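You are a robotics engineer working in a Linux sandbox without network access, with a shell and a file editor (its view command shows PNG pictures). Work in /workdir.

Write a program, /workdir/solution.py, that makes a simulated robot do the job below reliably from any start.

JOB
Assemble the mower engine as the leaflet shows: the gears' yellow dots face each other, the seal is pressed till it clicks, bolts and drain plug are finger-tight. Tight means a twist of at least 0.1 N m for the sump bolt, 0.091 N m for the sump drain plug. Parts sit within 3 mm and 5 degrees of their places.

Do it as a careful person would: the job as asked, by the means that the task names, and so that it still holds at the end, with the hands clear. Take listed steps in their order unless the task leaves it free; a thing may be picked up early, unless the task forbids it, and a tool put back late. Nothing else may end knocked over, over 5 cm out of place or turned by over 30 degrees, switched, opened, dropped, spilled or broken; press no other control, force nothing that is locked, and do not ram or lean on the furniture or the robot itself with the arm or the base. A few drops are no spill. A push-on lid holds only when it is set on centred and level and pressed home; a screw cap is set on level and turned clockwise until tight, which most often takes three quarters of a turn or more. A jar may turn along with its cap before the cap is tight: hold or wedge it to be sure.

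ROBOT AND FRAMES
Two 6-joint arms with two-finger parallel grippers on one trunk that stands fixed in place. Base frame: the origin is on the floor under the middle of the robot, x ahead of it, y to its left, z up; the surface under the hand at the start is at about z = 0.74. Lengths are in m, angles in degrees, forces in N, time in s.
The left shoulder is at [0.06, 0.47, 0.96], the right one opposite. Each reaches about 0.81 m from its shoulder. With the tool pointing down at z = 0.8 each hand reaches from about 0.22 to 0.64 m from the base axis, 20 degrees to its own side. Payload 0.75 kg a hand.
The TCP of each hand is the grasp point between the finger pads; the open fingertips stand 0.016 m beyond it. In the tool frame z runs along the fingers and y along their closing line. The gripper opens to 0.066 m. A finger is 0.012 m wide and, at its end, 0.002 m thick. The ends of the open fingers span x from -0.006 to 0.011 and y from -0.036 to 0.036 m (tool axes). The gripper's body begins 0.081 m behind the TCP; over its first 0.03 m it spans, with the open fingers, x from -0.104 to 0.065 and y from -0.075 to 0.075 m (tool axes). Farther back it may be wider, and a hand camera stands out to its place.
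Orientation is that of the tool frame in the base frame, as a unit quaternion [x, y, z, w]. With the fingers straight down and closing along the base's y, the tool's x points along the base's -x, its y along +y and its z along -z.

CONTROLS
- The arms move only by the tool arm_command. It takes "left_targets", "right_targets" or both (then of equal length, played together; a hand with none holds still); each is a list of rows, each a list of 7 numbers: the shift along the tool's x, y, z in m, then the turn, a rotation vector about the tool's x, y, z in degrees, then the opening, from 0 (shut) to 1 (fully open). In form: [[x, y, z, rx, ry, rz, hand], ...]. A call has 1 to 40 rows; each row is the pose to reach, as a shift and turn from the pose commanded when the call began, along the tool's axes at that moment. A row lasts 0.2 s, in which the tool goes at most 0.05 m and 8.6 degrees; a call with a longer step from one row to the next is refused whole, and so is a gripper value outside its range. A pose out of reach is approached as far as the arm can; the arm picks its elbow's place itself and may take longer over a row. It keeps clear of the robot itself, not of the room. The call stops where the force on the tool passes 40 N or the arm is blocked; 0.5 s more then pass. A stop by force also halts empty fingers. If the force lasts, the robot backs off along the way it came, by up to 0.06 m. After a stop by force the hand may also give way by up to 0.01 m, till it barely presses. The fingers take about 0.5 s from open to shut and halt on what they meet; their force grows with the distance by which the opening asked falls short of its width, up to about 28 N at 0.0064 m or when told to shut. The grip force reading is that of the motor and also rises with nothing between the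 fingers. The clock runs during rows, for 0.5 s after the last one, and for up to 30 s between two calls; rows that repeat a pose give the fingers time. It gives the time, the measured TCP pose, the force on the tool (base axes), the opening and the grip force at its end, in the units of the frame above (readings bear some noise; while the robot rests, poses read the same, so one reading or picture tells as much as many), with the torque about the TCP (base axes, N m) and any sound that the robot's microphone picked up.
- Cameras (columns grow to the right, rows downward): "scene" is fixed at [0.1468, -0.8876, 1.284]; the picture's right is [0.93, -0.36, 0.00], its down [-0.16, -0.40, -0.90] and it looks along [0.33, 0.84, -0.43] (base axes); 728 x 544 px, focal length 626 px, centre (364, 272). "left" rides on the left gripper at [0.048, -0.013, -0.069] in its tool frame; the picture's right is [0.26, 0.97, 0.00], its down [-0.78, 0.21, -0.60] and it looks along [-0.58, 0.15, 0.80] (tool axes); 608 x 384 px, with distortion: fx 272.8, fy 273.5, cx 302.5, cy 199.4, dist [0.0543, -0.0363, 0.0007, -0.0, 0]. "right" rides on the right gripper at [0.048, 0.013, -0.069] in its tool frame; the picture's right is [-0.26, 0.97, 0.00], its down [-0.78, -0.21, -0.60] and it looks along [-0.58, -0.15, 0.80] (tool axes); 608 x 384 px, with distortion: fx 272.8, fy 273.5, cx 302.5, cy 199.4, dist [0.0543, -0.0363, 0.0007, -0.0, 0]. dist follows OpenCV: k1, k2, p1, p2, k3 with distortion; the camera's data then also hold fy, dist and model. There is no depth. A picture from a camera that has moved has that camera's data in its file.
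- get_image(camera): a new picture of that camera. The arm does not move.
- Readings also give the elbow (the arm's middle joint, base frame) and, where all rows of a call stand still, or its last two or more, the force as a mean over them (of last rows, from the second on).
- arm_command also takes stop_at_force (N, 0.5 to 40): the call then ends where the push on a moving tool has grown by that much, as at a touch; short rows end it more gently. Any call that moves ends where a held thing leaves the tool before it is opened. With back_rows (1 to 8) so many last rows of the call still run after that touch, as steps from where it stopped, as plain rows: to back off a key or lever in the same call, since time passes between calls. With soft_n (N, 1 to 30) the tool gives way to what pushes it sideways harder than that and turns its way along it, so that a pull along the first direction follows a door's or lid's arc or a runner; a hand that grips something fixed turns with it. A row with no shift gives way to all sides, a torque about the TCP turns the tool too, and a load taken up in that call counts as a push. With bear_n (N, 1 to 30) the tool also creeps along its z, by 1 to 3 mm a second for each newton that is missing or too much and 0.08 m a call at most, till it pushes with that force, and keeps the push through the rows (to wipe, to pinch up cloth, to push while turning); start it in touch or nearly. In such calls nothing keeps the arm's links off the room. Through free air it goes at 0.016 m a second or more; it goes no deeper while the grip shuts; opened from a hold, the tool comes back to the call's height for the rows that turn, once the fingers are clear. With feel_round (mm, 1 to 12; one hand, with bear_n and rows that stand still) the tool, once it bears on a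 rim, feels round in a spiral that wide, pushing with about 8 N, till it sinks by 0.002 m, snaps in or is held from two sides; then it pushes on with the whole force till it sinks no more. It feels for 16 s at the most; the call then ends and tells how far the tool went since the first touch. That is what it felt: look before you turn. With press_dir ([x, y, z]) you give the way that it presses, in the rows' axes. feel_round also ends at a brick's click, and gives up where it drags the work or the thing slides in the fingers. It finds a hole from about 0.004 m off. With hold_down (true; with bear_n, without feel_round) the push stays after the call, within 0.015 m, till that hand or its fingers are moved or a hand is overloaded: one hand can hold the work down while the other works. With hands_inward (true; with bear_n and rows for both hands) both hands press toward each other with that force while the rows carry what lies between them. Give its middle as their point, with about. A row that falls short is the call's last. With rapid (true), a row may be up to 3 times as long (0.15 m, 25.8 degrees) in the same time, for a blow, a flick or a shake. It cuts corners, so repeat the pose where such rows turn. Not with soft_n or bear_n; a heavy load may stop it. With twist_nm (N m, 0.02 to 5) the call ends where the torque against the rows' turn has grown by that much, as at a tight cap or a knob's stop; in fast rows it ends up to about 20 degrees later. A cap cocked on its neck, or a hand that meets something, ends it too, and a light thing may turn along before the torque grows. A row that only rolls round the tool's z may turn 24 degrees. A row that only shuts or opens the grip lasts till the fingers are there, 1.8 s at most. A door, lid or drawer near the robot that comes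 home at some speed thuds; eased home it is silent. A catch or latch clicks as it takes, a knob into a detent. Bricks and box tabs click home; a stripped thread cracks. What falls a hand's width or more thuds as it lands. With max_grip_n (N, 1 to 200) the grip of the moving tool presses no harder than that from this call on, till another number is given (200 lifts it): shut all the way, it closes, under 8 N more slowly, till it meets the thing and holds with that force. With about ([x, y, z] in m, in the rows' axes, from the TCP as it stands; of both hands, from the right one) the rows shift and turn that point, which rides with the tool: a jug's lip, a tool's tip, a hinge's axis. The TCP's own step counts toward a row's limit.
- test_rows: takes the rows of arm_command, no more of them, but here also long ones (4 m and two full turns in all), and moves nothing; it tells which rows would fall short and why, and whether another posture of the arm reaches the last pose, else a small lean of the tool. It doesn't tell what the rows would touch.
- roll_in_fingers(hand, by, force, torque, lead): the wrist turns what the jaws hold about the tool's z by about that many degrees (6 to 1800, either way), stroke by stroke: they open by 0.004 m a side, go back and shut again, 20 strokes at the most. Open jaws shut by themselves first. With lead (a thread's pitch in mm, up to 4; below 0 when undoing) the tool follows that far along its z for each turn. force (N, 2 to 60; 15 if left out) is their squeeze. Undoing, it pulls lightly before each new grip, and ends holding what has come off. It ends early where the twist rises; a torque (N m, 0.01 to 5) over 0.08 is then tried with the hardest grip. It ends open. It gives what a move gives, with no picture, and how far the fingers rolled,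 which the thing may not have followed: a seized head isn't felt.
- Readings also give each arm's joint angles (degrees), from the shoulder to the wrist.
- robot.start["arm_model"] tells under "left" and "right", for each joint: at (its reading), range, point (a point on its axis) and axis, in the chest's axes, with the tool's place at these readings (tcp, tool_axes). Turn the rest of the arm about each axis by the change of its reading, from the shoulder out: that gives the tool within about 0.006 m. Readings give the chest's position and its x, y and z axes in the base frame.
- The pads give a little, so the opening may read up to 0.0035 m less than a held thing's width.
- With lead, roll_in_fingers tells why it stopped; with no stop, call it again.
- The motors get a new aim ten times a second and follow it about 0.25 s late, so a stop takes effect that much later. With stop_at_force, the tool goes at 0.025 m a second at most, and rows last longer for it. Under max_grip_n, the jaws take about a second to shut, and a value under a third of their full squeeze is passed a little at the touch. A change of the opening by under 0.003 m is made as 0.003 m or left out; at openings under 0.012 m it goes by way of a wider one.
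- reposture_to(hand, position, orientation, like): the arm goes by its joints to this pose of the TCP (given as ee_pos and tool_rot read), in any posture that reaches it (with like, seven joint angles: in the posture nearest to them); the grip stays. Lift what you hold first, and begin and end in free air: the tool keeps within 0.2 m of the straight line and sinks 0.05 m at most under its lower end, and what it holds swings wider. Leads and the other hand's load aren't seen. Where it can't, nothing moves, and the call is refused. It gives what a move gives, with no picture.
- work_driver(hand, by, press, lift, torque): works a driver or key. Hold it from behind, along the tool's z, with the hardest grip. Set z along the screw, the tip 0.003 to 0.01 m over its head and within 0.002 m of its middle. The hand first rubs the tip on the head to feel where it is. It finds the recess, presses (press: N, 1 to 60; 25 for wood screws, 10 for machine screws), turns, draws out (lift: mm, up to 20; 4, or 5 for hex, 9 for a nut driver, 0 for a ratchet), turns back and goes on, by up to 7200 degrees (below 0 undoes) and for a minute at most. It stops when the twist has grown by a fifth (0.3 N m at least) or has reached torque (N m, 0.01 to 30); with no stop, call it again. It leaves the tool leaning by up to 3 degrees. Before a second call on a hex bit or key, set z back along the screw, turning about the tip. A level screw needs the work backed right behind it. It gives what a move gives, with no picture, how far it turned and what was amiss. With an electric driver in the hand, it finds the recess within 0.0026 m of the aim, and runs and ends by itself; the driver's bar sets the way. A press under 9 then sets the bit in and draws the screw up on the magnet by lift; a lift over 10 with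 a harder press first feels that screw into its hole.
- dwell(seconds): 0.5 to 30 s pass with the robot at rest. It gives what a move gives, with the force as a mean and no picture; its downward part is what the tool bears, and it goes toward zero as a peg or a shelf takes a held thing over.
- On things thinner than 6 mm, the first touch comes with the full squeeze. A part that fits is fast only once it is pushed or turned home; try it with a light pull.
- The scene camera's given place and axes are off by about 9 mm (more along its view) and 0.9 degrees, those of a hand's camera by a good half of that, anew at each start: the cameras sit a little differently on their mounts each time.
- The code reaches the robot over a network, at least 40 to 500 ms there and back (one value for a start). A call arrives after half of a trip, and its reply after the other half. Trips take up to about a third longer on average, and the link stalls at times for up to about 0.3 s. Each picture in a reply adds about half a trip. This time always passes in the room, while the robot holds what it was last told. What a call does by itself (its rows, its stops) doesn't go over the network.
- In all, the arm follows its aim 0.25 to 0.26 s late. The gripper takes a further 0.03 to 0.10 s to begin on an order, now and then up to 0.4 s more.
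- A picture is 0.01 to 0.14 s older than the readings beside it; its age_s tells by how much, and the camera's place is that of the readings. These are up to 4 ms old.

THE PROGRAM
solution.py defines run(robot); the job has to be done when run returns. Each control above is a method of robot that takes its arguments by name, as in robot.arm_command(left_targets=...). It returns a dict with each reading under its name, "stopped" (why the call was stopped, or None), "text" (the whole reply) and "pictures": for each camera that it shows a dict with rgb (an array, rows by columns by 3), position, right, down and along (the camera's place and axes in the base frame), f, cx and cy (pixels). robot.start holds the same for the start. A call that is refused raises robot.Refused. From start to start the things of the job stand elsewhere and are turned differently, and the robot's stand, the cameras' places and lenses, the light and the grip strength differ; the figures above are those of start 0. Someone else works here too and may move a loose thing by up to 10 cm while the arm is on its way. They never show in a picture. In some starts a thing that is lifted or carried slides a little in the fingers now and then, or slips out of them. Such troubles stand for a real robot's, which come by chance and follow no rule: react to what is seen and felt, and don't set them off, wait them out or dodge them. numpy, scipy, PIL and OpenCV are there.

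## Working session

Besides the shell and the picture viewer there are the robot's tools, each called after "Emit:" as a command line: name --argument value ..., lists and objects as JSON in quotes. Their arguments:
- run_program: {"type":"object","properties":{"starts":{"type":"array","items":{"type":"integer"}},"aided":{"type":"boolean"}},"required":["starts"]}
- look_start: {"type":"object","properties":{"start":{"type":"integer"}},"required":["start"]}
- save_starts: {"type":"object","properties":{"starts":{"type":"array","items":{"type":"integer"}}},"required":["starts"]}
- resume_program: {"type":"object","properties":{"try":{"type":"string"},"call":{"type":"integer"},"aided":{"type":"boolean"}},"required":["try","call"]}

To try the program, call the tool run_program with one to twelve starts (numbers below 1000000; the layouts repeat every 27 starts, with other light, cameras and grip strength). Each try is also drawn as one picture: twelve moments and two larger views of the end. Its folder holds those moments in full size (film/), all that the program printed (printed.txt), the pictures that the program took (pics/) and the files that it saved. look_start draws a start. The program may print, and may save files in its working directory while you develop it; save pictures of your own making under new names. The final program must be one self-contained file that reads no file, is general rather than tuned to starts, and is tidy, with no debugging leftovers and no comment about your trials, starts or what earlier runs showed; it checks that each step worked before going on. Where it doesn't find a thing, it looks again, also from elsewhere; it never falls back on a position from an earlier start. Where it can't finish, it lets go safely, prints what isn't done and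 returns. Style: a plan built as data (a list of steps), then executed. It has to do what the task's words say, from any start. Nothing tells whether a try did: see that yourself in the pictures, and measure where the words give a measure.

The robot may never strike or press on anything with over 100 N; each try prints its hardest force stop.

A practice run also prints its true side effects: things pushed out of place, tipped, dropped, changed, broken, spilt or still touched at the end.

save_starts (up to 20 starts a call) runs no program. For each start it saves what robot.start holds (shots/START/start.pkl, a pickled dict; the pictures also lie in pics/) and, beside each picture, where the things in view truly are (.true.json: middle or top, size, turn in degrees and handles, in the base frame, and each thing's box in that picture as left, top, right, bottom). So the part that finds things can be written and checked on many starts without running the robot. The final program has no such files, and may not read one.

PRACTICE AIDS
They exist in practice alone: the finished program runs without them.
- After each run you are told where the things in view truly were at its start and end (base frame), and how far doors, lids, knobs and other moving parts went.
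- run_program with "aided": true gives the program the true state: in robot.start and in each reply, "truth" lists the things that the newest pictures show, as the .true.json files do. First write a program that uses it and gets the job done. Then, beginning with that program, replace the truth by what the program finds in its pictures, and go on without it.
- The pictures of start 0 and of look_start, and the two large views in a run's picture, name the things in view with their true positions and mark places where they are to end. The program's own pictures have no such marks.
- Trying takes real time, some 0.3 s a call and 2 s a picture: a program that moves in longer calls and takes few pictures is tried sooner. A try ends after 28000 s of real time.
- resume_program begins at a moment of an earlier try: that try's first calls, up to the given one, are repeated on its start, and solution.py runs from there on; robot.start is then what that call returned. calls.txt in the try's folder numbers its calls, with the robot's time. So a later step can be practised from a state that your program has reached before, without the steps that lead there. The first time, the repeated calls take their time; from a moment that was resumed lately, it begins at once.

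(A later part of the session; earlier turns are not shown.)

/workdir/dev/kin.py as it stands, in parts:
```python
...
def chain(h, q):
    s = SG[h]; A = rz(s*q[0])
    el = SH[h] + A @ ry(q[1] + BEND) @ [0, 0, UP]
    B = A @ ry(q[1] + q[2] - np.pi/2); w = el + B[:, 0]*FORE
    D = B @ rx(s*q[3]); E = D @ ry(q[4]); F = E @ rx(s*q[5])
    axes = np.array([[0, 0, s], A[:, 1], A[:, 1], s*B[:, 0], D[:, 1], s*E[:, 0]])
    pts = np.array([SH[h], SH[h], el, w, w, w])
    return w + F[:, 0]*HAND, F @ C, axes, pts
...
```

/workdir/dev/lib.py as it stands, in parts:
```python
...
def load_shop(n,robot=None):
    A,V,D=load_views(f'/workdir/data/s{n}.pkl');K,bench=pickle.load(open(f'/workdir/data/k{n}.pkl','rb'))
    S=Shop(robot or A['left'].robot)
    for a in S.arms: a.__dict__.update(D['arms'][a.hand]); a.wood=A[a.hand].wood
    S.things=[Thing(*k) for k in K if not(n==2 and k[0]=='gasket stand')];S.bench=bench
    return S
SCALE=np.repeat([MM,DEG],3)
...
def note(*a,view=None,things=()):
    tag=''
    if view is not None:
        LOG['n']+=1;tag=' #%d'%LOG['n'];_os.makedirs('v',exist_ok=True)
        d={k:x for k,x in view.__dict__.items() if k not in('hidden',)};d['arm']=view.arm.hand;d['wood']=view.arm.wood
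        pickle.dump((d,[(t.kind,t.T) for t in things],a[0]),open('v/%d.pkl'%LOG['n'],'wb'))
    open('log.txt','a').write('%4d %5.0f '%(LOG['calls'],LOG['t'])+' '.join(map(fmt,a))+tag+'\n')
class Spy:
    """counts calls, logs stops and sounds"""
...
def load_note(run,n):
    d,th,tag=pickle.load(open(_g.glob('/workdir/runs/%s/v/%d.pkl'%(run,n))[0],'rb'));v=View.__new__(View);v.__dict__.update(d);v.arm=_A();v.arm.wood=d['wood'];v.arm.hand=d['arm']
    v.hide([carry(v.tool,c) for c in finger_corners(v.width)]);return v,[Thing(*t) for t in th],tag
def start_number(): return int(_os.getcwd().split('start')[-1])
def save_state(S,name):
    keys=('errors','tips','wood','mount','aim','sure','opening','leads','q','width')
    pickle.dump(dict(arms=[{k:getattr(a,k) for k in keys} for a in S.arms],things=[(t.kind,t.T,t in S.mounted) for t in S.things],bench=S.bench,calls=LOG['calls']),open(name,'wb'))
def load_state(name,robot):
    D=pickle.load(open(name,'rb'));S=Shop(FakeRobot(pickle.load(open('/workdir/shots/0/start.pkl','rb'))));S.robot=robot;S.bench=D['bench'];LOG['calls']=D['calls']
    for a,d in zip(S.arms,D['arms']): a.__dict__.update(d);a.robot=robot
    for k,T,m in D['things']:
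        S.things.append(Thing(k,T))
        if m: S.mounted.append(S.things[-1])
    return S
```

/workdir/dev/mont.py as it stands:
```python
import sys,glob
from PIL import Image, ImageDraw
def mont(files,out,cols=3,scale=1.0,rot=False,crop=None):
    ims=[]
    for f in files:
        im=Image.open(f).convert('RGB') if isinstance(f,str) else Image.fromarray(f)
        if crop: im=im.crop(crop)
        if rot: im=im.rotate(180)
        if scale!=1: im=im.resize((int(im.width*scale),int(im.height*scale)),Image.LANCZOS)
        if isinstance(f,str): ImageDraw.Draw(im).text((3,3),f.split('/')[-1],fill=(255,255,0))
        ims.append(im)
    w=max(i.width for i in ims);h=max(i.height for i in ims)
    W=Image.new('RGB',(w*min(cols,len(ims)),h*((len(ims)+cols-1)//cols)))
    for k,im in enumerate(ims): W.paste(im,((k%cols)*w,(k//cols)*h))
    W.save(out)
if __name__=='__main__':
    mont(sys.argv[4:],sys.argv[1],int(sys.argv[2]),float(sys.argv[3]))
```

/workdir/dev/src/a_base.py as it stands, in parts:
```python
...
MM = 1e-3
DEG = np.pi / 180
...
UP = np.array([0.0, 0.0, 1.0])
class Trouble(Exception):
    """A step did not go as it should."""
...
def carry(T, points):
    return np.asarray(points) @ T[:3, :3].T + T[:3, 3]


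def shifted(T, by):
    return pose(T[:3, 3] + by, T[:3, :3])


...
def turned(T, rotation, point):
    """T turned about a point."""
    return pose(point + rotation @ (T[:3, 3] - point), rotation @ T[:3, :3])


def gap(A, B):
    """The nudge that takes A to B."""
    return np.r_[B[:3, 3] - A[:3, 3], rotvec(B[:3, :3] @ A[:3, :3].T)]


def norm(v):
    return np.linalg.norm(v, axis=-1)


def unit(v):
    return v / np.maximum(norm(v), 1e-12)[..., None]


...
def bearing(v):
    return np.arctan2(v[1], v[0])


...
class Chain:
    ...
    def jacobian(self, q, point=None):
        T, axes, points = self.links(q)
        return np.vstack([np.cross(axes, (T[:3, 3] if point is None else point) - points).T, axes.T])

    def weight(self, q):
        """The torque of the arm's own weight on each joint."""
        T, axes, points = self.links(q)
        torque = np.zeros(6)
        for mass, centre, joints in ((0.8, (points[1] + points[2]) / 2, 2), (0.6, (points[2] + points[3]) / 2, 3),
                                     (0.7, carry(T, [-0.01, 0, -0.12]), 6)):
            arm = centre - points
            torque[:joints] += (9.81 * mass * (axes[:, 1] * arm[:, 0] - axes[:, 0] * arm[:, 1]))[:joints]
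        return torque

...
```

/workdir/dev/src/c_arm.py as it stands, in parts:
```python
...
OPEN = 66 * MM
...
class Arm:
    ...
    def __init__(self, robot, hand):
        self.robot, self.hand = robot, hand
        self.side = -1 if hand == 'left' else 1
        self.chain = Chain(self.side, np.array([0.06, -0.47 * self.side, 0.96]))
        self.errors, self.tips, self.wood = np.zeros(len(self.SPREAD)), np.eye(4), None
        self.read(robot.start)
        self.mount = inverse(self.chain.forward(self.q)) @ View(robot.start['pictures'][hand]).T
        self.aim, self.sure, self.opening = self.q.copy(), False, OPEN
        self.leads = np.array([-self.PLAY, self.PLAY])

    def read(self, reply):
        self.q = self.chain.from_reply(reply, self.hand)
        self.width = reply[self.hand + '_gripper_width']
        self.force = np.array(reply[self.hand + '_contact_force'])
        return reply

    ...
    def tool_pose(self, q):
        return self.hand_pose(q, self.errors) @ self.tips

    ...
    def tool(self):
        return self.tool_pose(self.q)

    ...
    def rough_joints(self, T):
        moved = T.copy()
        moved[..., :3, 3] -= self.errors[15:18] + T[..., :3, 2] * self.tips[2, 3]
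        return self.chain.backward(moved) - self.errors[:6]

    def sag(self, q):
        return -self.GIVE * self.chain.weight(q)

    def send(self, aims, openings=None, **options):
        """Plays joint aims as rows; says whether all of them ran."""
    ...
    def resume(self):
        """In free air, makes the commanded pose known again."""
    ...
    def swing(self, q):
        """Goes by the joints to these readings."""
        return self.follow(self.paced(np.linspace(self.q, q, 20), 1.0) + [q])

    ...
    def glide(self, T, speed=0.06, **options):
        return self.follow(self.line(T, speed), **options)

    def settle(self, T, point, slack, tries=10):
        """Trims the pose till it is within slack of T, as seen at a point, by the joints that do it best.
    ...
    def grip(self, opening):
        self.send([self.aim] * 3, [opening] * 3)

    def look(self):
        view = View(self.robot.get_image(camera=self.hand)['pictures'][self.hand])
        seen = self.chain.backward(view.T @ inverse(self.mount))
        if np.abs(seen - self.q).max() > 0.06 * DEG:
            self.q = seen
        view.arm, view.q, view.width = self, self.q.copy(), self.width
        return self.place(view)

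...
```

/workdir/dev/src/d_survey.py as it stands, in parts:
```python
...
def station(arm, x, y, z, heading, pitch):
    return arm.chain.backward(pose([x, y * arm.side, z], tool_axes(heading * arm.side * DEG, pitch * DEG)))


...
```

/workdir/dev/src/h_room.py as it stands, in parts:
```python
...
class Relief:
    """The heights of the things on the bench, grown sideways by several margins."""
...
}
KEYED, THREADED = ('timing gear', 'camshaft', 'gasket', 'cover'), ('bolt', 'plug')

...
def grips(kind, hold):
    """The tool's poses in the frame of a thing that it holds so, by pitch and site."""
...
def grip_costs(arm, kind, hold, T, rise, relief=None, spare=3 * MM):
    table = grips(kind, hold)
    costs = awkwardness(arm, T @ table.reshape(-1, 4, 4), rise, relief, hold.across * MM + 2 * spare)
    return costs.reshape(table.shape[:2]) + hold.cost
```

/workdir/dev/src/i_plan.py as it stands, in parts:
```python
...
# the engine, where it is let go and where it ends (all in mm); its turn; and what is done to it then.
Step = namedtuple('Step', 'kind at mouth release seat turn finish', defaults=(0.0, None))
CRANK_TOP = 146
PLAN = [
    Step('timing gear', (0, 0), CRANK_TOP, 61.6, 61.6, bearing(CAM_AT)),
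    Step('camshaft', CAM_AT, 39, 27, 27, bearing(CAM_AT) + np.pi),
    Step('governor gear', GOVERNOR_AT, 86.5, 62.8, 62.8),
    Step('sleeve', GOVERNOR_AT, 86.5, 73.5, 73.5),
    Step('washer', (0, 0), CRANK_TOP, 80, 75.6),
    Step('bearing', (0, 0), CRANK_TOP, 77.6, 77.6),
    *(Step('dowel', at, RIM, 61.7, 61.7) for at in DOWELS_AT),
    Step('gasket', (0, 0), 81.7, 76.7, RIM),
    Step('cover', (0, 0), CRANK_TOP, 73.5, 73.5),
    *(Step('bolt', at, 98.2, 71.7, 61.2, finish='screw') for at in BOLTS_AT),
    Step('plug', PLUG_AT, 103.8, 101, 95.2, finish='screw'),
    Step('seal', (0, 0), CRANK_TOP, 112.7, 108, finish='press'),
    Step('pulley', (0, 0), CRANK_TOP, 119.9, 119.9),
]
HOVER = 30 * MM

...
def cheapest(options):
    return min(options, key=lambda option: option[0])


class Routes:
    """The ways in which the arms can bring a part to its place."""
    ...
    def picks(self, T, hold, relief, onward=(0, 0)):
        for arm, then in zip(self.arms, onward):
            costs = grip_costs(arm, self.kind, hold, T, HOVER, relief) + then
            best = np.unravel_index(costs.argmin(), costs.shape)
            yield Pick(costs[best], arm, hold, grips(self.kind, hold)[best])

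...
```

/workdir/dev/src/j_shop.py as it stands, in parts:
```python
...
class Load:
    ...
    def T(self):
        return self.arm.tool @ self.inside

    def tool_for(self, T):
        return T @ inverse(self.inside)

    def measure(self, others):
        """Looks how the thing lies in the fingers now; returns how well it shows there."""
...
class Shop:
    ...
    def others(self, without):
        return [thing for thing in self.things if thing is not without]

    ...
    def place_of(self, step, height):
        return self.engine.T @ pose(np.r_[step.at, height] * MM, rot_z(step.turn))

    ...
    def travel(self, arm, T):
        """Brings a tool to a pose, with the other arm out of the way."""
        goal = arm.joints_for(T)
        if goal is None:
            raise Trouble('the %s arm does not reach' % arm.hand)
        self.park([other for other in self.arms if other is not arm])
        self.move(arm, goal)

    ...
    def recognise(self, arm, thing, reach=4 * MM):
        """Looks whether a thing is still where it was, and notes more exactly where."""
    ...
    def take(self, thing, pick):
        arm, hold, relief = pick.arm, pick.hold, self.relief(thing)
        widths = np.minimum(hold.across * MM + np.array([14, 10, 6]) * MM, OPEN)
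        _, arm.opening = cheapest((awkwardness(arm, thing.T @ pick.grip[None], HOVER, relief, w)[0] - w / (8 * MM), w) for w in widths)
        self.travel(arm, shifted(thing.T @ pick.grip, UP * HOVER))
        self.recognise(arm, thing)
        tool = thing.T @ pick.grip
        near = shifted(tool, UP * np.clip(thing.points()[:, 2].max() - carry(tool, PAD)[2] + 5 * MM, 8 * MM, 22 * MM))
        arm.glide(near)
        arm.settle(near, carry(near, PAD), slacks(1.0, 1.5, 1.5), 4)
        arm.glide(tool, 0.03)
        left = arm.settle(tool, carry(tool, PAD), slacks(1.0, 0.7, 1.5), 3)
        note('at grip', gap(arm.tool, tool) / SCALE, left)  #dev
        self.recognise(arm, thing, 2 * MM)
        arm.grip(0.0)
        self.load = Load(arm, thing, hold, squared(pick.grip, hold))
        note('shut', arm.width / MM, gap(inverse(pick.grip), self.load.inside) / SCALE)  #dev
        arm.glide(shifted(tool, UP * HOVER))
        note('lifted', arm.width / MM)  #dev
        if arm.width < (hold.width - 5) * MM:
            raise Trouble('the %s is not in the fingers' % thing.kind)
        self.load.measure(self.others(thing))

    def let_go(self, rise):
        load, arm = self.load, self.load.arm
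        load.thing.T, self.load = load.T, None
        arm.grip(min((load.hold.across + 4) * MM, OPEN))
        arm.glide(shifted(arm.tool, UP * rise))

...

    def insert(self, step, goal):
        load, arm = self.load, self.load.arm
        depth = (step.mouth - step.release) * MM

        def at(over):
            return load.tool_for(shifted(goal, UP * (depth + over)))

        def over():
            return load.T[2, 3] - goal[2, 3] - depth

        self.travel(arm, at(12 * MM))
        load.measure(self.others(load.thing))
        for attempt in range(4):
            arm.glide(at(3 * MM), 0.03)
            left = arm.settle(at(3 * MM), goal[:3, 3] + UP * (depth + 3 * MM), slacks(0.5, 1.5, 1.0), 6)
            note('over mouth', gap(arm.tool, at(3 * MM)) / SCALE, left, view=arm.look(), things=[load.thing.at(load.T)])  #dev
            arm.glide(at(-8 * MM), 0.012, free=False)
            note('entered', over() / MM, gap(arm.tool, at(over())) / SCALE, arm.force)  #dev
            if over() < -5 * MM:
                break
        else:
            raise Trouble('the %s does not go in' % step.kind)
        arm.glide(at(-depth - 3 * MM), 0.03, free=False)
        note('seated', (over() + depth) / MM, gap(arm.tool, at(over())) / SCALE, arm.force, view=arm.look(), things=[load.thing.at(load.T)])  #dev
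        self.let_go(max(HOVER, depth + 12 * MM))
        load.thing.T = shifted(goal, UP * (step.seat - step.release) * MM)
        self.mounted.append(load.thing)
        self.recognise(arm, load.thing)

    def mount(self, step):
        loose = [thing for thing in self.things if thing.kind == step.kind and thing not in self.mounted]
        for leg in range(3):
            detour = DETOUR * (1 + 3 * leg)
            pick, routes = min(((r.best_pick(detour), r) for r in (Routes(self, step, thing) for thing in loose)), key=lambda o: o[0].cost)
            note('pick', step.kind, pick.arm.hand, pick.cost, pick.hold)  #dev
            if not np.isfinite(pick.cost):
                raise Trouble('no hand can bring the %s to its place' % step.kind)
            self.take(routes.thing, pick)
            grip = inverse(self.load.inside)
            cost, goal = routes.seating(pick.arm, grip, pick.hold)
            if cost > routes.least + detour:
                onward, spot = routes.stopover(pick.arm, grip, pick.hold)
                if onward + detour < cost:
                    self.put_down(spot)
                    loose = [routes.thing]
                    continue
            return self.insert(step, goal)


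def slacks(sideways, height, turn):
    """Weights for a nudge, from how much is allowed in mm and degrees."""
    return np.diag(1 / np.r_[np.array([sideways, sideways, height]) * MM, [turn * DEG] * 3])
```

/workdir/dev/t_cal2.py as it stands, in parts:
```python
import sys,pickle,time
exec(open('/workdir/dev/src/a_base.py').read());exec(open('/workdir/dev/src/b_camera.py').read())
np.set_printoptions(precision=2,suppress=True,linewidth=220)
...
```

```bash
cd /workdir/dev; python - <<'E'
import re
p='src/a_base.py';s=open(p).read()
s=s.replace('''    def weight(self, q):
        """The torque of the arm's own weight on each joint."""''','''    def weight(self, q, burden=0.0):
        """The torque on each joint of the arm's own weight, and of so many kilograms in its fingers."""''')
s=s.replace('''(0.7, carry(T, [-0.01, 0, -0.12]), 6)):''','''(0.7, carry(T, [-0.01, 0, -0.12]), 6), (burden, carry(T, [0, 0, 0.01]), 6)):''')
open(p,'w').write(s)
p='src/c_arm.py';s=open(p).read()
s=s.replace('''        return -self.GIVE * self.chain.weight(q)''','''        """The joints give twice as much to a load as to the weight that their motors know of."""
        return -self.GIVE * self.chain.weight(q, 2 * self.burden)''')
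s=s.replace('''self.aim, self.sure, self.opening = self.q.copy(), False, OPEN''','''self.aim, self.sure, self.opening, self.burden = self.q.copy(), False, OPEN, 0.0''')
open(p,'w').write(s)
E
cat > /workdir/solution.py <<'E'
import sys; sys.path.insert(0,'/workdir/dev')
import os; os.environ['OMP_NUM_THREADS']=os.environ['OPENBLAS_NUM_THREADS']='1'
from lib import *
def run(robot):
    n=start_number();S=load_shop(n,Spy(robot))
    for a in S.arms: a.resume(); a.swing(station(a,*PARK))
    kind,step={8:('camshaft',1),2:('cover',9)}[n]
    th=[t for t in S.things if t.kind==kind][0];R=Routes(S,PLAN[step],th);pick=cheapest(R.picks(th.T,R.hold,R.relief));a=pick.arm
    def say(tag):
        note(tag,'r%.3f z%.1f'%(norm(a.tool[:2,3]-a.chain.shoulder[:2]),(a.tool[2,3]-z0)/MM),'q',(a.q/DEG)[[1,2,4]],'q-aim',((a.q-a.aim)/DEG)[[1,2,4]],'strain',float(a.chain.weight(a.q,.45)[1]),a.width/MM)
    a.opening=min(OPEN,(R.hold.across+12)*MM);T=th.T@pick.grip;z0=T[2,3];S.travel(a,shifted(T,UP*HOVER));S.recognise(a,th);T=th.T@pick.grip;a.glide(T,.03);a.grip(0);say('shut')
    a.burden=.45;goal=shifted(T,UP*35*MM)
    def haul(shake,rows=20):
        q=a.q.copy();side=np.cross(UP,unit((goal[:3,3]-a.chain.shoulder)*[1,1,0]))
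        W=np.vstack([np.r_[side,0,0,0],np.eye(6)[2:]]);free=[0,2,3,4,5]
        for _ in range(2): q[free]+=np.linalg.solve((W@a.chain.jacobian(q))[:,free],W@gap(a.tool_pose(q),goal))
        aim=q+a.sag(q)-np.eye(6)[1]*2.3*DEG
        a.send([a.aim+(aim-a.aim)*min(1,(i+1)/4)+np.array([0,0,1,0,-1,0])*shake*DEG*(-1)**i*(3<i<rows-1) for i in range(rows)]);say('haul %g'%shake);a.resume()
    for sh in (0,0,0,0,0,1,1,1,2,2,2,3,3,0,0): haul(sh)
    note('x',view=a.look(),things=[th])
E
```

```text
(no output)
```

Emit:
run_program --starts '[8,2]' --aided true

```text
start 8: the program ran to its end; ended at 91 s after 24 calls; force stops 0; side effects: en cam is still touched; picture: runs/023_start8/film.png
truly, at the start (base frame, m): timing gear middle [0.502, -0.3, 0.747], turned -29.0 degrees; camshaft middle [0.606, 0.061, 0.778], turned 91.0 degrees; governor gear middle [0.325, 0.194, 0.749], turned 80.0 degrees; governor sleeve middle [0.432, -0.123, 0.749], turned 92.0 degrees; thrust washer middle [0.355, -0.007, 0.741], turned -42.0 degrees; ball bearing middle [0.446, -0.048, 0.746], turned 5.0 degrees; dowel pin middle [0.362, -0.124, 0.75], turned 36.0 degrees; dowel pin middle [0.317, 0.076, 0.75], turned 60.0 degrees; sump gasket middle [0.425, 0.47, 0.755], turned -94.0 degrees; sump cover middle [0.67, 0.49, 0.76], turned 131.0 degrees; drive pulley middle [0.327, -0.307, 0.751], turned -166.0 degrees; oil seal middle [0.353, 0.026, 0.745], turned -2.0 degrees; sump drain plug middle [0.354, -0.178, 0.75], turned 174.0 degrees; sump bolt middle [0.426, 0.038, 0.747], turned -27.0 degrees; sump bolt middle [0.615, 0.225, 0.747], turned 92.0 degrees; sump bolt middle [0.308, -0.151, 0.747], turned 95.0 degrees
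truly, at the end (base frame, m): timing gear middle [0.502, -0.3, 0.747], turned -29.0 degrees; camshaft middle [0.606, 0.061, 0.815], turned 88.0 degrees; governor gear middle [0.325, 0.194, 0.749], turned 80.0 degrees; governor sleeve middle [0.432, -0.123, 0.749], turned 92.0 degrees; thrust washer middle [0.355, -0.007, 0.741], turned -42.0 degrees; ball bearing middle [0.446, -0.048, 0.746], turned 5.0 degrees; dowel pin middle [0.362, -0.124, 0.75], turned 36.0 degrees; dowel pin middle [0.317, 0.076, 0.75], turned 60.0 degrees; sump gasket middle [0.425, 0.47, 0.755], turned -94.0 degrees; sump cover middle [0.67, 0.49, 0.76], turned 131.0 degrees; drive pulley middle [0.327, -0.307, 0.751], turned -166.0 degrees; oil seal middle [0.353, 0.026, 0.745], turned -2.0 degrees; sump drain plug middle [0.354, -0.178, 0.75], turned 174.0 degrees; sump bolt middle [0.615, 0.225, 0.747], turned 92.0 degrees; sump bolt middle [0.308, -0.151, 0.747], turned 95.0 degrees; sump bolt middle [0.611, -0.019, 0.747], turned -39.0 degrees

start 2: the program ran to its end; ended at 88 s after 24 calls; force stops 0; side effects: en cover is still touched; picture: runs/023_start2/film.png
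truly, at the start (base frame, m): timing gear middle [0.366, 0.011, 0.747], turned 128.0 degrees; camshaft middle [0.592, -0.572, 0.778], turned 169.0 degrees; governor gear middle [0.492, -0.551, 0.749], turned 103.0 degrees; governor sleeve middle [0.657, -0.268, 0.749], turned -7.0 degrees; thrust washer middle [0.468, -0.425, 0.741], turned -84.0 degrees; ball bearing middle [0.358, -0.104, 0.746], turned 103.0 degrees; dowel pin middle [0.468, -0.319, 0.75], turned 141.0 degrees; dowel pin middle [0.646, -0.129, 0.75], turned -119.0 degrees; sump gasket middle [0.457, 0.203, 0.755], turned -91.0 degrees; sump cover middle [0.669, 0.211, 0.76], turned -73.0 degrees; drive pulley middle [0.403, -0.397, 0.751], turned 83.0 degrees; oil seal middle [0.4, -0.237, 0.744], turned -160.0 degrees; sump drain plug middle [0.379, -0.297, 0.75], turned 109.0 degrees; sump bolt middle [0.71, -0.402, 0.746], turned -1.0 degrees; sump bolt middle [0.363, -0.495, 0.746], turned 129.0 degrees; sump bolt middle [0.511, -0.204, 0.747], turned 164.0 degrees
truly, at the end (base frame, m): timing gear middle [0.366, 0.011, 0.747], turned 128.0 degrees; camshaft middle [0.592, -0.572, 0.778], turned 169.0 degrees; governor gear middle [0.492, -0.551, 0.749], turned 103.0 degrees; governor sleeve middle [0.657, -0.268, 0.749], turned -7.0 degrees; thrust washer middle [0.468, -0.425, 0.741], turned -84.0 degrees; ball bearing middle [0.358, -0.104, 0.746], turned 103.0 degrees; dowel pin middle [0.468, -0.319, 0.75], turned 141.0 degrees; dowel pin middle [0.646, -0.129, 0.75], turned -119.0 degrees; sump gasket middle [0.457, 0.203, 0.755], turned -91.0 degrees; sump cover middle [0.672, 0.212, 0.799], turned -74.0 degrees; drive pulley middle [0.403, -0.397, 0.751], turned 83.0 degrees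; oil seal middle [0.4, -0.237, 0.744], turned -160.0 degrees; sump drain plug middle [0.379, -0.297, 0.75], turned 109.0 degrees; sump bolt middle [0.71, -0.402, 0.746], turned -1.0 degrees; sump bolt middle [0.363, -0.495, 0.746], turned 129.0 degrees; sump bolt middle [0.511, -0.204, 0.747], turned 164.0 degrees
```

```bash
cd /workdir; cat runs/023*/log.txt
```

```text
   4     9 move left (0.01 (0 0 0))
   6    16 recognise cover [-0.0 -0.1 0.2 0.0 0.0 -0.0] 0.98 #1
   8    19 shut r0.638 z-0.6 q [59.3 48.6 53.8] q-aim [0.6 0.7 0.1] strain 10.55 45.80
   9    24 haul 0 r0.644 z28.0 q [59.2 43.1 59.8] q-aim [4.8 2.0 -0.4] strain 10.65 45.80
  10    28 haul 0 r0.644 z30.2 q [59.0 43.1 59.9] q-aim [4.8 1.8 -0.3] strain 10.65 45.80
  11    33 haul 0 r0.645 z32.7 q [58.8 43.0 59.8] q-aim [4.8 1.3 -0.1] strain 10.65 45.80
  12    38 haul 0 r0.645 z34.1 q [58.6 43.2 59.7] q-aim [4.7 1.2 -0.1] strain 10.65 45.80
  13    42 haul 0 r0.644 z32.7 q [58.4 43.8 59.3] q-aim [4.8 1.4 -0.2] strain 10.63 45.80
  14    47 haul 1 r0.642 z29.5 q [58.2 44.7 59.0] q-aim [4.8 1.9 -0.4] strain 10.61 45.80
  15    51 haul 1 r0.644 z35.7 q [58.0 44.0 59.4] q-aim [4.7 0.9 0.1] strain 10.63 45.80
  16    56 haul 1 r0.643 z33.0 q [57.8 44.9 58.9] q-aim [4.7 1.3 -0.2] strain 10.60 45.80
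  17    61 haul 2 r0.641 z29.2 q [57.7 45.9 57.9] q-aim [4.8 2.0 -0.9] strain 10.58 45.80
  18    65 haul 2 r0.642 z33.9 q [57.4 45.5 58.7] q-aim [4.7 1.2 0.0] strain 10.58 45.80
  19    70 haul 2 r0.639 z28.1 q [57.2 47.0 57.6] q-aim [4.7 2.2 -0.8] strain 10.55 45.80
  20    74 haul 3 r0.640 z32.3 q [57.0 46.5 58.2] q-aim [4.7 1.4 -0.1] strain 10.55 45.80
  21    79 haul 3 r0.641 z36.8 q [56.9 46.1 58.4] q-aim [4.7 0.6 0.3] strain 10.57 45.80
  22    84 haul 0 r0.642 z38.6 q [56.7 46.2 58.3] q-aim [4.7 0.3 0.4] strain 10.56 45.80
  23    88 haul 0 r0.640 z37.6 q [56.4 46.8 58.1] q-aim [4.7 0.5 0.4] strain 10.54 45.80
  24    88 x #2
   4     9 move left (0.01 (0 0 0))
   6    16 recognise camshaft [0.2 0.1 0.2 0.0 0.0 0.1] 1.25 #1
   8    20 shut r0.676 z0.1 q [60.2 44.1 50.3] q-aim [0.3 0.6 -0.1] strain 10.84 13.30
   9    25 haul 0 r0.681 z31.1 q [60.5 37.4 57.2] q-aim [5.2 0.7 0.6] strain 10.92 13.30
  10    29 haul 0 r0.682 z34.4 q [60.3 37.2 57.3] q-aim [4.8 0.9 0.5] strain 10.93 13.30
  11    34 haul 0 r0.683 z35.9 q [60.0 37.5 56.9] q-aim [4.7 0.9 0.3] strain 10.93 13.30
  12    39 haul 0 r0.683 z38.2 q [59.8 37.5 56.9] q-aim [4.8 0.4 0.4] strain 10.93 13.30
  13    44 haul 0 r0.682 z36.4 q [59.6 38.3 56.4] q-aim [4.8 0.8 0.2] strain 10.91 13.30
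  14    48 haul 1 r0.680 z32.9 q [59.3 39.6 55.6] q-aim [4.7 1.6 -0.4] strain 10.88 13.30
  15    53 haul 1 r0.679 z30.8 q [59.1 40.3 55.4] q-aim [4.8 1.7 -0.3] strain 10.86 13.30
  16    58 haul 1 r0.681 z36.4 q [58.9 39.8 55.5] q-aim [4.8 0.8 0.0] strain 10.88 13.30
  17    62 haul 2 r0.676 z26.6 q [58.6 42.0 54.4] q-aim [4.7 2.7 -1.0] strain 10.82 13.30
  18    67 haul 2 r0.677 z30.8 q [58.4 41.6 54.6] q-aim [4.9 1.6 -0.4] strain 10.83 13.30
  19    72 haul 2 r0.678 z32.6 q [58.1 42.0 54.3] q-aim [4.7 1.7 -0.5] strain 10.83 13.30
  20    76 haul 3 r0.676 z30.4 q [57.9 42.8 54.0] q-aim [4.7 1.9 -0.6] strain 10.80 13.30
  21    81 haul 3 r0.677 z36.3 q [57.7 42.1 54.5] q-aim [4.8 0.7 0.2] strain 10.82 13.30
  22    86 haul 0 r0.678 z38.9 q [57.5 42.1 54.6] q-aim [4.8 0.4 0.4] strain 10.81 13.30
  23    90 haul 0 r0.676 z37.3 q [57.2 42.8 54.3] q-aim [4.7 0.7 0.3] strain 10.79 13.30
  24    90 x #2
```

```bash
cd /workdir
python - <<'E'
s=open('/workdir/solution.py').read()
a=s.index("    for sh in (0,0")
s=s[:a]+'''    if n==8:
        for i in range(90):
            b=a.q[1];haul(0,40)
            if b-a.q[1]>1.6*DEG: break
    else:
        haul(0);goal=shifted(goal,UP*35*MM);haul(0)
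        side=np.cross(UP,unit((goal[:3,3]-a.chain.shoulder)*[1,1,0]))
        for i in range(12):
            goal=turned(goal,rot(side*5*DEG),goal[:3,3]);b=a.q[1];haul(0)
            if b-a.q[1]>1.6*DEG: break
    note('x',view=a.look(),things=[th])
'''
open('/workdir/solution.py','w').write(s)
E
```

```text
(no output)
```

Emit:
run_program --starts '[8,2]' --aided true

```text
start 8: the program ran to its end; ended at 386 s after 51 calls; force stops 0; side effects: en cam is still touched; picture: runs/024_start8/film.png
truly, at the start (base frame, m): timing gear middle [0.502, -0.3, 0.747], turned -29.0 degrees; camshaft middle [0.606, 0.061, 0.778], turned 91.0 degrees; governor gear middle [0.325, 0.194, 0.749], turned 80.0 degrees; governor sleeve middle [0.432, -0.123, 0.749], turned 92.0 degrees; thrust washer middle [0.355, -0.007, 0.741], turned -42.0 degrees; ball bearing middle [0.446, -0.048, 0.746], turned 5.0 degrees; dowel pin middle [0.362, -0.124, 0.75], turned 36.0 degrees; dowel pin middle [0.317, 0.076, 0.75], turned 60.0 degrees; sump gasket middle [0.425, 0.47, 0.755], turned -94.0 degrees; sump cover middle [0.67, 0.49, 0.76], turned 131.0 degrees; drive pulley middle [0.327, -0.307, 0.751], turned -166.0 degrees; oil seal middle [0.353, 0.026, 0.745], turned -2.0 degrees; sump drain plug middle [0.354, -0.178, 0.75], turned 174.0 degrees; sump bolt middle [0.426, 0.038, 0.747], turned -27.0 degrees; sump bolt middle [0.615, 0.225, 0.747], turned 92.0 degrees; sump bolt middle [0.308, -0.151, 0.747], turned 95.0 degrees
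truly, at the end (base frame, m): timing gear middle [0.502, -0.3, 0.747], turned -29.0 degrees; camshaft middle [0.56, 0.094, 0.829], turned 90.0 degrees; governor gear middle [0.325, 0.194, 0.749], turned 80.0 degrees; governor sleeve middle [0.432, -0.123, 0.749], turned 92.0 degrees; thrust washer middle [0.355, -0.007, 0.741], turned -42.0 degrees; ball bearing middle [0.446, -0.048, 0.746], turned 5.0 degrees; dowel pin middle [0.362, -0.124, 0.75], turned 36.0 degrees; dowel pin middle [0.317, 0.076, 0.75], turned 60.0 degrees; sump gasket middle [0.425, 0.47, 0.755], turned -94.0 degrees; sump cover middle [0.67, 0.49, 0.76], turned 131.0 degrees; drive pulley middle [0.327, -0.307, 0.751], turned -166.0 degrees; oil seal middle [0.353, 0.026, 0.745], turned -2.0 degrees; sump drain plug middle [0.354, -0.178, 0.75], turned 174.0 degrees; sump bolt middle [0.615, 0.225, 0.747], turned 92.0 degrees; sump bolt middle [0.308, -0.151, 0.747], turned 95.0 degrees; sump bolt middle [0.611, -0.019, 0.747], turned -39.0 degrees

start 2: the program ran to its end; ended at 74 s after 21 calls; force stops 0; side effects: en cover is still touched; picture: runs/024_start2/film.png
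truly, at the start (base frame, m): timing gear middle [0.366, 0.011, 0.747], turned 128.0 degrees; camshaft middle [0.592, -0.572, 0.778], turned 169.0 degrees; governor gear middle [0.492, -0.551, 0.749], turned 103.0 degrees; governor sleeve middle [0.657, -0.268, 0.749], turned -7.0 degrees; thrust washer middle [0.468, -0.425, 0.741], turned -84.0 degrees; ball bearing middle [0.358, -0.104, 0.746], turned 103.0 degrees; dowel pin middle [0.468, -0.319, 0.75], turned 141.0 degrees; dowel pin middle [0.646, -0.129, 0.75], turned -119.0 degrees; sump gasket middle [0.457, 0.203, 0.755], turned -91.0 degrees; sump cover middle [0.669, 0.211, 0.76], turned -73.0 degrees; drive pulley middle [0.403, -0.397, 0.751], turned 83.0 degrees; oil seal middle [0.4, -0.237, 0.744], turned -160.0 degrees; sump drain plug middle [0.379, -0.297, 0.75], turned 109.0 degrees; sump bolt middle [0.71, -0.402, 0.746], turned -1.0 degrees; sump bolt middle [0.363, -0.495, 0.746], turned 129.0 degrees; sump bolt middle [0.511, -0.204, 0.747], turned 164.0 degrees
truly, at the end (base frame, m): timing gear middle [0.366, 0.011, 0.747], turned 128.0 degrees; camshaft middle [0.592, -0.572, 0.778], turned 169.0 degrees; governor gear middle [0.492, -0.551, 0.749], turned 103.0 degrees; governor sleeve middle [0.657, -0.268, 0.749], turned -7.0 degrees; thrust washer middle [0.468, -0.425, 0.741], turned -84.0 degrees; ball bearing middle [0.358, -0.104, 0.746], turned 103.0 degrees; dowel pin middle [0.468, -0.319, 0.75], turned 141.0 degrees; dowel pin middle [0.646, -0.129, 0.75], turned -119.0 degrees; sump gasket middle [0.456, 0.203, 0.755], turned -91.0 degrees; sump cover middle [0.497, 0.283, 0.835], turned -83.0 degrees; drive pulley middle [0.403, -0.397, 0.751], turned 83.0 degrees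; oil seal middle [0.4, -0.237, 0.744], turned -160.0 degrees; sump drain plug middle [0.379, -0.297, 0.75], turned 109.0 degrees; sump bolt middle [0.71, -0.402, 0.746], turned -1.0 degrees; sump bolt middle [0.363, -0.495, 0.746], turned 129.0 degrees; sump bolt middle [0.511, -0.204, 0.747], turned 164.0 degrees
```

```bash
cd /workdir; cat runs/024_start2/log.txt; awk 'NR%4==0' runs/024_start8/log.txt; tail -4 runs/024_start8/log.txt
```

```text
   4     9 move left (0.01 (0 0 0))
   6    16 recognise cover [0.1 -0.1 0.0 0.0 0.0 -0.0] 0.98 #1
   8    19 shut r0.639 z0.8 q [59.4 48.1 54.0] q-aim [0.8 0.3 0.4] strain 10.57 45.80
   9    24 haul 0 r0.645 z30.3 q [59.2 42.5 60.3] q-aim [4.7 1.7 0.0] strain 10.66 45.80
  10    28 haul 0 r0.651 z70.2 q [58.9 35.6 67.2] q-aim [4.6 1.0 0.4] strain 10.73 45.80
  11    33 haul 0 r0.635 z68.3 q [58.7 35.4 72.2] q-aim [4.7 1.2 -0.3] strain 10.61 45.80
  12    38 haul 0 r0.616 z67.0 q [58.5 35.4 77.8] q-aim [4.7 1.5 -0.3] strain 10.47 45.80
  13    42 haul 0 r0.599 z69.7 q [58.3 35.0 83.2] q-aim [4.6 1.0 -0.0] strain 10.34 45.80
  14    47 haul 0 r0.583 z73.4 q [58.1 34.6 88.4] q-aim [4.6 0.2 0.2] strain 10.21 45.80
  15    51 haul 0 r0.567 z75.6 q [57.9 34.7 93.0] q-aim [4.6 -0.3 0.1] strain 10.09 45.80
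  16    56 haul 0 r0.547 z70.2 q [57.7 36.7 96.9] q-aim [4.5 0.8 -0.3] strain 9.93 45.80
  17    61 haul 0 r0.530 z71.1 q [57.4 37.7 100.8] q-aim [4.4 0.6 -0.5] strain 9.80 45.80
  18    65 haul 0 r0.513 z71.0 q [57.2 39.1 104.4] q-aim [4.4 0.5 -0.7] strain 9.67 45.80
  19    70 haul 0 r0.497 z82.0 q [56.1 40.4 108.6] q-aim [3.4 0.1 -0.1] strain 9.52 45.80
  20    74 haul 0 r0.477 z84.8 q [54.2 44.8 110.5] q-aim [2.7 0.6 -0.5] strain 9.31 45.80
  21    74 x #2
   9    29 haul 0 r0.683 z33.7 q [60.5 37.0 57.2] q-aim [5.0 0.7 0.4] strain 10.94 13.40
  13    63 haul 0 r0.681 z38.3 q [58.7 39.8 55.7] q-aim [4.5 1.0 0.1] strain 10.87 13.40
  17    98 haul 0 r0.676 z40.0 q [57.0 42.8 54.4] q-aim [4.5 0.6 0.4] strain 10.79 13.40
  21   133 haul 0 r0.671 z38.3 q [55.2 46.6 52.4] q-aim [4.5 0.9 0.2] strain 10.68 13.40
  25   168 haul 0 r0.665 z38.3 q [53.5 49.8 51.0] q-aim [4.5 0.8 0.3] strain 10.58 13.40
  29   203 haul 0 r0.660 z39.2 q [51.7 53.2 49.2] q-aim [4.4 0.9 0.1] strain 10.47 13.40
  33   238 haul 0 r0.653 z38.6 q [50.0 56.7 47.6] q-aim [4.4 0.9 0.1] strain 10.34 13.40
  37   272 haul 0 r0.645 z38.2 q [48.2 60.2 46.0] q-aim [4.4 0.9 0.2] strain 10.19 13.40
  41   307 haul 0 r0.638 z39.3 q [46.3 63.7 44.2] q-aim [4.3 0.8 -0.0] strain 10.05 13.40
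  45   342 haul 0 r0.628 z37.9 q [44.5 67.4 42.5] q-aim [4.3 1.0 -0.1] strain 9.89 13.40
  49   377 haul 0 r0.620 z38.2 q [42.6 70.9 40.8] q-aim [4.2 1.0 -0.2] strain 9.72 13.40
  48   368 haul 0 r0.621 z36.4 q [43.1 70.3 41.1] q-aim [4.3 1.3 -0.4] strain 9.75 13.40
  49   377 haul 0 r0.620 z38.2 q [42.6 70.9 40.8] q-aim [4.2 1.0 -0.2] strain 9.72 13.40
  50   385 haul 0 r0.621 z54.0 q [41.0 71.3 40.8] q-aim [3.0 0.4 0.2] strain 9.67 13.40
  51   385 x #2
```

```bash
cd /workdir/dev
python - <<'E'
from lib import *
import sys
sys.argv=['x']
v0,th0,_=load_note('024_start2',1);v,th,_=load_note('024_start2',2)
from mont import mont
mont([(255*(x.rgb/255)**.7).astype(np.uint8) for x in (v0,v)],'/workdir/v/a.png',2)
E
```

```text
(no output)
```

View /workdir/v/a.png

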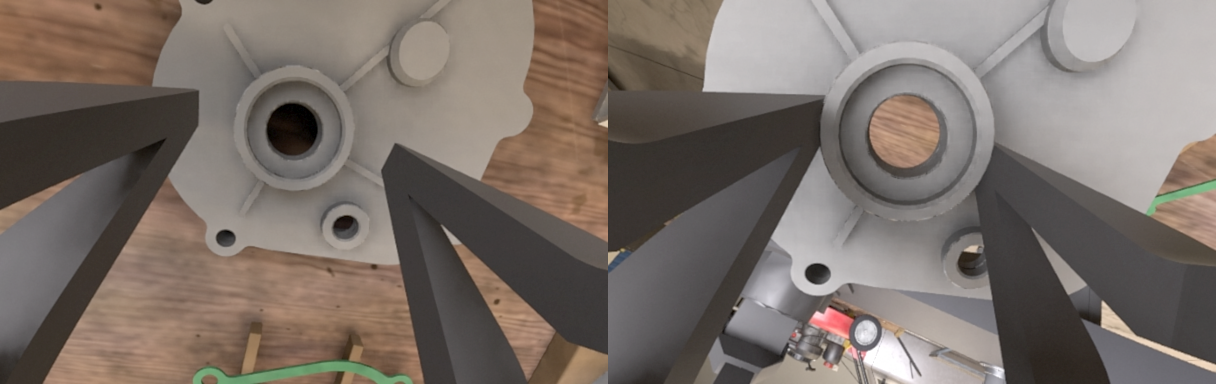

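View /workdir/runs/024_start2/film.png

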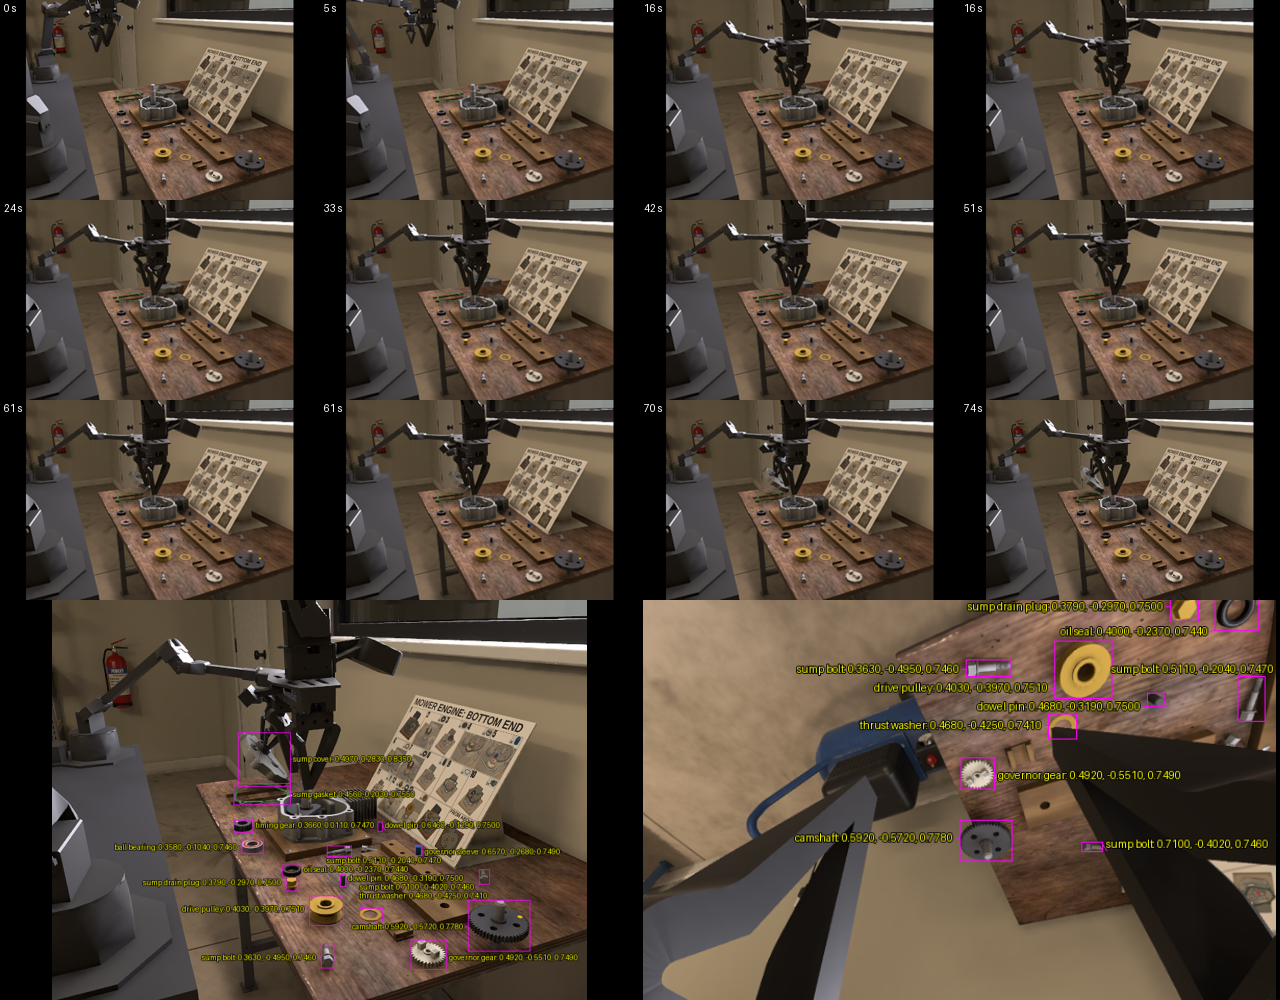

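```bash
cd /workdir/dev; cat > /tmp/t2.py <<'E'
import sys; sys.path.insert(0,'/workdir/dev')
from lib import *
for n in (0,1,2,3,4,5,6,7,8,9,11,12,14,19):
    S=load_shop(n);E=S.engine;out=['%2d eng (%.2f %.2f) %4.0f'%(n,*E.T[:2,3],bearing(E.T[:2,0])/DEG)]
    for st in (PLAN[1],PLAN[9]):
        hold=HOLDS[st.kind][0];G=S.place_of(st,st.mouth+12);rel=Relief([E]+[t for t in S.things if t.kind=='leaflet'])
        for a in S.arms:
            c=grip_costs(a,st.kind,hold,S.place_of(st,st.release),(st.mouth-st.release+12)*MM,rel,1.5*MM);tab=grips(st.kind,hold)
            ok=np.argwhere(c<12)
            if not len(ok): out.append('%s %s  --      '%(st.kind[:3],a.hand[0]));continue
            s=[a.chain.weight(a.rough_joints(G@tab[tuple(i)]),.45)[1] for i in ok];b=np.unravel_index(c.argmin(),c.shape)
            out.append('%s %s %.1f/%.1f(%.0f)'%(st.kind[:3],a.hand[0],min(s),a.chain.weight(a.rough_joints(G@tab[b]),.45)[1],c.min()))
    print(*out,sep=' | ')
E
OMP_NUM_THREADS=1 python /tmp/t2.py
```

```text
 0 eng (0.45 0.08)   -0 | cam l 8.9/10.1(0) | cam r 9.6/10.7(1) | cov l 7.8/9.6(0) | cov r 10.3/10.8(2)
 1 eng (0.40 0.13)    1 | cam l 7.7/9.2(0) | cam r 9.8/10.4(1) | cov l 6.4/8.2(0) | cov r 10.5/10.6(3)
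 2 eng (0.50 -0.06)    1 | cam l 11.4/11.6(7) | cam r 8.4/10.1(0) | cov l 10.5/10.6(3) | cov r 8.7/10.0(0)
 3 eng (0.44 0.04)    1 | cam l 9.4/10.6(1) | cam r 8.9/10.2(0) | cov l 8.4/9.8(0) | cov r 9.4/10.2(1)
 4 eng (0.39 -0.07)    1 | cam l 10.3/11.1(2) | cam r 6.9/8.7(0) | cov l 9.3/10.2(1) | cov r 7.3/9.1(0)
 5 eng (0.44 -0.01)    1 | cam l 10.1/10.9(2) | cam r 8.4/10.1(0) | cov l 9.1/10.2(1) | cov r 8.7/10.0(0)
 6 eng (0.40 0.09)    1 | cam l 8.1/9.8(0) | cam r 9.1/10.4(0) | cov l 7.0/8.8(0) | cov r 9.6/10.3(1)
 7 eng (0.44 0.08)    1 | cam l 8.8/10.2(0) | cam r 9.6/10.7(1) | cov l 7.7/9.5(0) | cov r 10.2/10.8(1)
 8 eng (0.45 0.18)   -0 | cam l 7.7/9.1(0) | cam r 11.0/11.3(4) | cov l 6.4/8.2(0) | cov r  --      
 9 eng (0.39 0.13)    0 | cam l 7.6/9.1(0) | cam r 9.8/10.8(1) | cov l 6.4/8.1(0) | cov r 10.5/10.6(3)
11 eng (0.45 0.18)   -0 | cam l 7.8/9.2(0) | cam r 11.0/11.3(4) | cov l 6.5/8.3(0) | cov r  --      
12 eng (0.45 -0.01)    1 | cam l 10.1/10.9(2) | cam r 8.3/10.1(0) | cov l 9.1/10.1(1) | cov r 8.7/10.0(0)
14 eng (0.44 0.19)    1 | cam l 7.6/9.1(0) | cam r 11.1/11.1(4) | cov l 6.3/8.2(0) | cov r  --      
19 eng (0.45 0.09)    1 | cam l 8.8/10.2(0) | cam r 9.7/10.8(1) | cov l 7.7/9.5(0) | cov r 10.3/10.7(2)
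```

```bash
cd /workdir/dev; cat >> lib.py <<'E'
def drive(robot,state=None,steps=range(17)):
    """dev driver: from a saved state (resume) or the saved survey of this start"""
    import traceback
    if state: S=load_state('/workdir/runs/%s.pkl'%state,Spy(robot))
    else:
        S=load_shop(start_number(),Spy(robot))
        for a in S.arms: a.resume(); a.swing(station(a,*PARK))
    for i in steps:
        note('=====',i,PLAN[i].kind);save_state(S,'s%d.pkl'%i)
        try: S.mount(PLAN[i])
        except Exception as e: note('FAIL',traceback.format_exc()[-400:]);print('failed',i,PLAN[i].kind,e);return S
    note('===== end');save_state(S,'s%d.pkl'%(i+1));return S
E
cat > sol.sh <<'E'
#!/bin/bash
# sol.sh 'python body of run'
cat > /workdir/solution.py <<X
import sys; sys.path.insert(0,'/workdir/dev')
import os; os.environ['OMP_NUM_THREADS']=os.environ['OPENBLAS_NUM_THREADS']='1'
from lib import *
def run(robot):
    $1
X
E
chmod +x sol.sh
python - <<'E'
p='src/j_shop.py';s=open(p).read()
a=s.index("    def insert(self, step, goal):");b=s.index("    def mount(self, step):")
s=s[:a]+'''    def insert(self, step, goal):
        load, arm = self.load, self.load.arm

        def aim(height):
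            return shifted(goal, UP * (height - step.release) * MM)

        def at(height):
            return load.tool_for(aim(height))

        def height():
            return (load.T[2, 3] - goal[2, 3]) / MM + step.release

        self.travel(arm, at(step.mouths[0] + 12))
        load.measure(self.others(load.thing))
        for mouth in step.mouths:
            for attempt in range(4):
                arm.glide(at(mouth + 3), 0.03)
                left = arm.settle(at(mouth + 3), aim(mouth + 3)[:3, 3], slacks(0.5, 1.5, 1.0), 6)
                note('over mouth', gap(arm.tool, at(mouth + 3)) / SCALE, left, view=arm.look(), things=[load.thing.at(load.T)])  #dev
                arm.glide(at(max(mouth - 8, step.release - 3)), 0.012, free=False)
                note('entered', height() - mouth, gap(arm.tool, at(height())) / SCALE, arm.force)  #dev
                if height() < max(mouth - 5, step.release + 1):
                    break
            else:
                raise Trouble('the %s does not go in' % step.kind)
        arm.glide(at(step.release - 3), 0.03, free=False)
        note('seated', height() - step.release, gap(arm.tool, at(height())) / SCALE, arm.force, view=arm.look(), things=[load.thing.at(load.T)])  #dev
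        self.let_go(max(HOVER, (step.mouths[0] - step.release + 12) * MM))
        load.thing.T = aim(step.seat)
        self.mounted.append(load.thing)
        self.recognise(arm, load.thing)

'''+s[b:]
s=s.replace('''        arm.grip(0.0)
''','''        arm.grip(0.0)
        arm.burden = BURDENS.get(thing.kind, 0.0)
''').replace('''        load.thing.T, self.load = load.T, None
''','''        load.thing.T, self.load, arm.burden = load.T, None, 0.0
''')
open(p,'w').write(s)
p='src/i_plan.py';s=open(p).read()
s=s.replace("'kind at mouth release","'kind at mouths release").replace("CRANK_TOP = 146","CRANK = (146, 120)").replace("(step.mouth - ","(step.mouths[0] - ")
a=s.index("PLAN = [");b=s.index("HOVER =")
s=s[:a]+'''PLAN = [
    Step('timing gear', (0, 0), CRANK, 61.6, 61.6, bearing(CAM_AT)),
    Step('camshaft', CAM_AT, [39], 27, 27, bearing(CAM_AT) + np.pi),
    Step('governor gear', GOVERNOR_AT, [86.5], 62.8, 62.8),
    Step('sleeve', GOVERNOR_AT, [86.5], 73.5, 73.5),
    Step('washer', (0, 0), CRANK, 80, 75.6),
    Step('bearing', (0, 0), CRANK, 77.6, 77.6),
    *(Step('dowel', at, [RIM], 61.7, 61.7) for at in DOWELS_AT),
    Step('gasket', (0, 0), [81.7], 76.7, RIM),
    Step('cover', (0, 0), [120, 86, 81.7], 73.5, 73.5),
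    *(Step('bolt', at, [98.2], 71.7, 61.2, finish='screw') for at in BOLTS_AT),
    Step('plug', PLUG_AT, [103.8], 101, 95.2, finish='screw'),
    Step('seal', (0, 0), CRANK, 112.7, 108, finish='press'),
    Step('pulley', (0, 0), [146], 119.9, 119.9),
]
'''+s[b:]
s=s.replace("[120, 86, 81.7]","[146, 111.5, 88]")
open(p,'w').write(s)
p='src/h_room.py';s=open(p).read()
s=s.replace("KEYED, THREADED =","BURDENS = {'camshaft': 0.45, 'cover': 0.45}\nKEYED, THREADED =")
open(p,'w').write(s)
E
./sol.sh "drive(robot,'020_start4/s4',range(4,10))"; grep -n "^104\|^ *104" ../runs/020_start4/calls.txt | cut -c1-200; head -3 ../runs/020_start4/calls.txt | cut -c1-200
```

```text
104:104 144.4 s get_image
1 0.8 s reposture_to
2 5.0 s arm_command
3 5.8 s reposture_to
```

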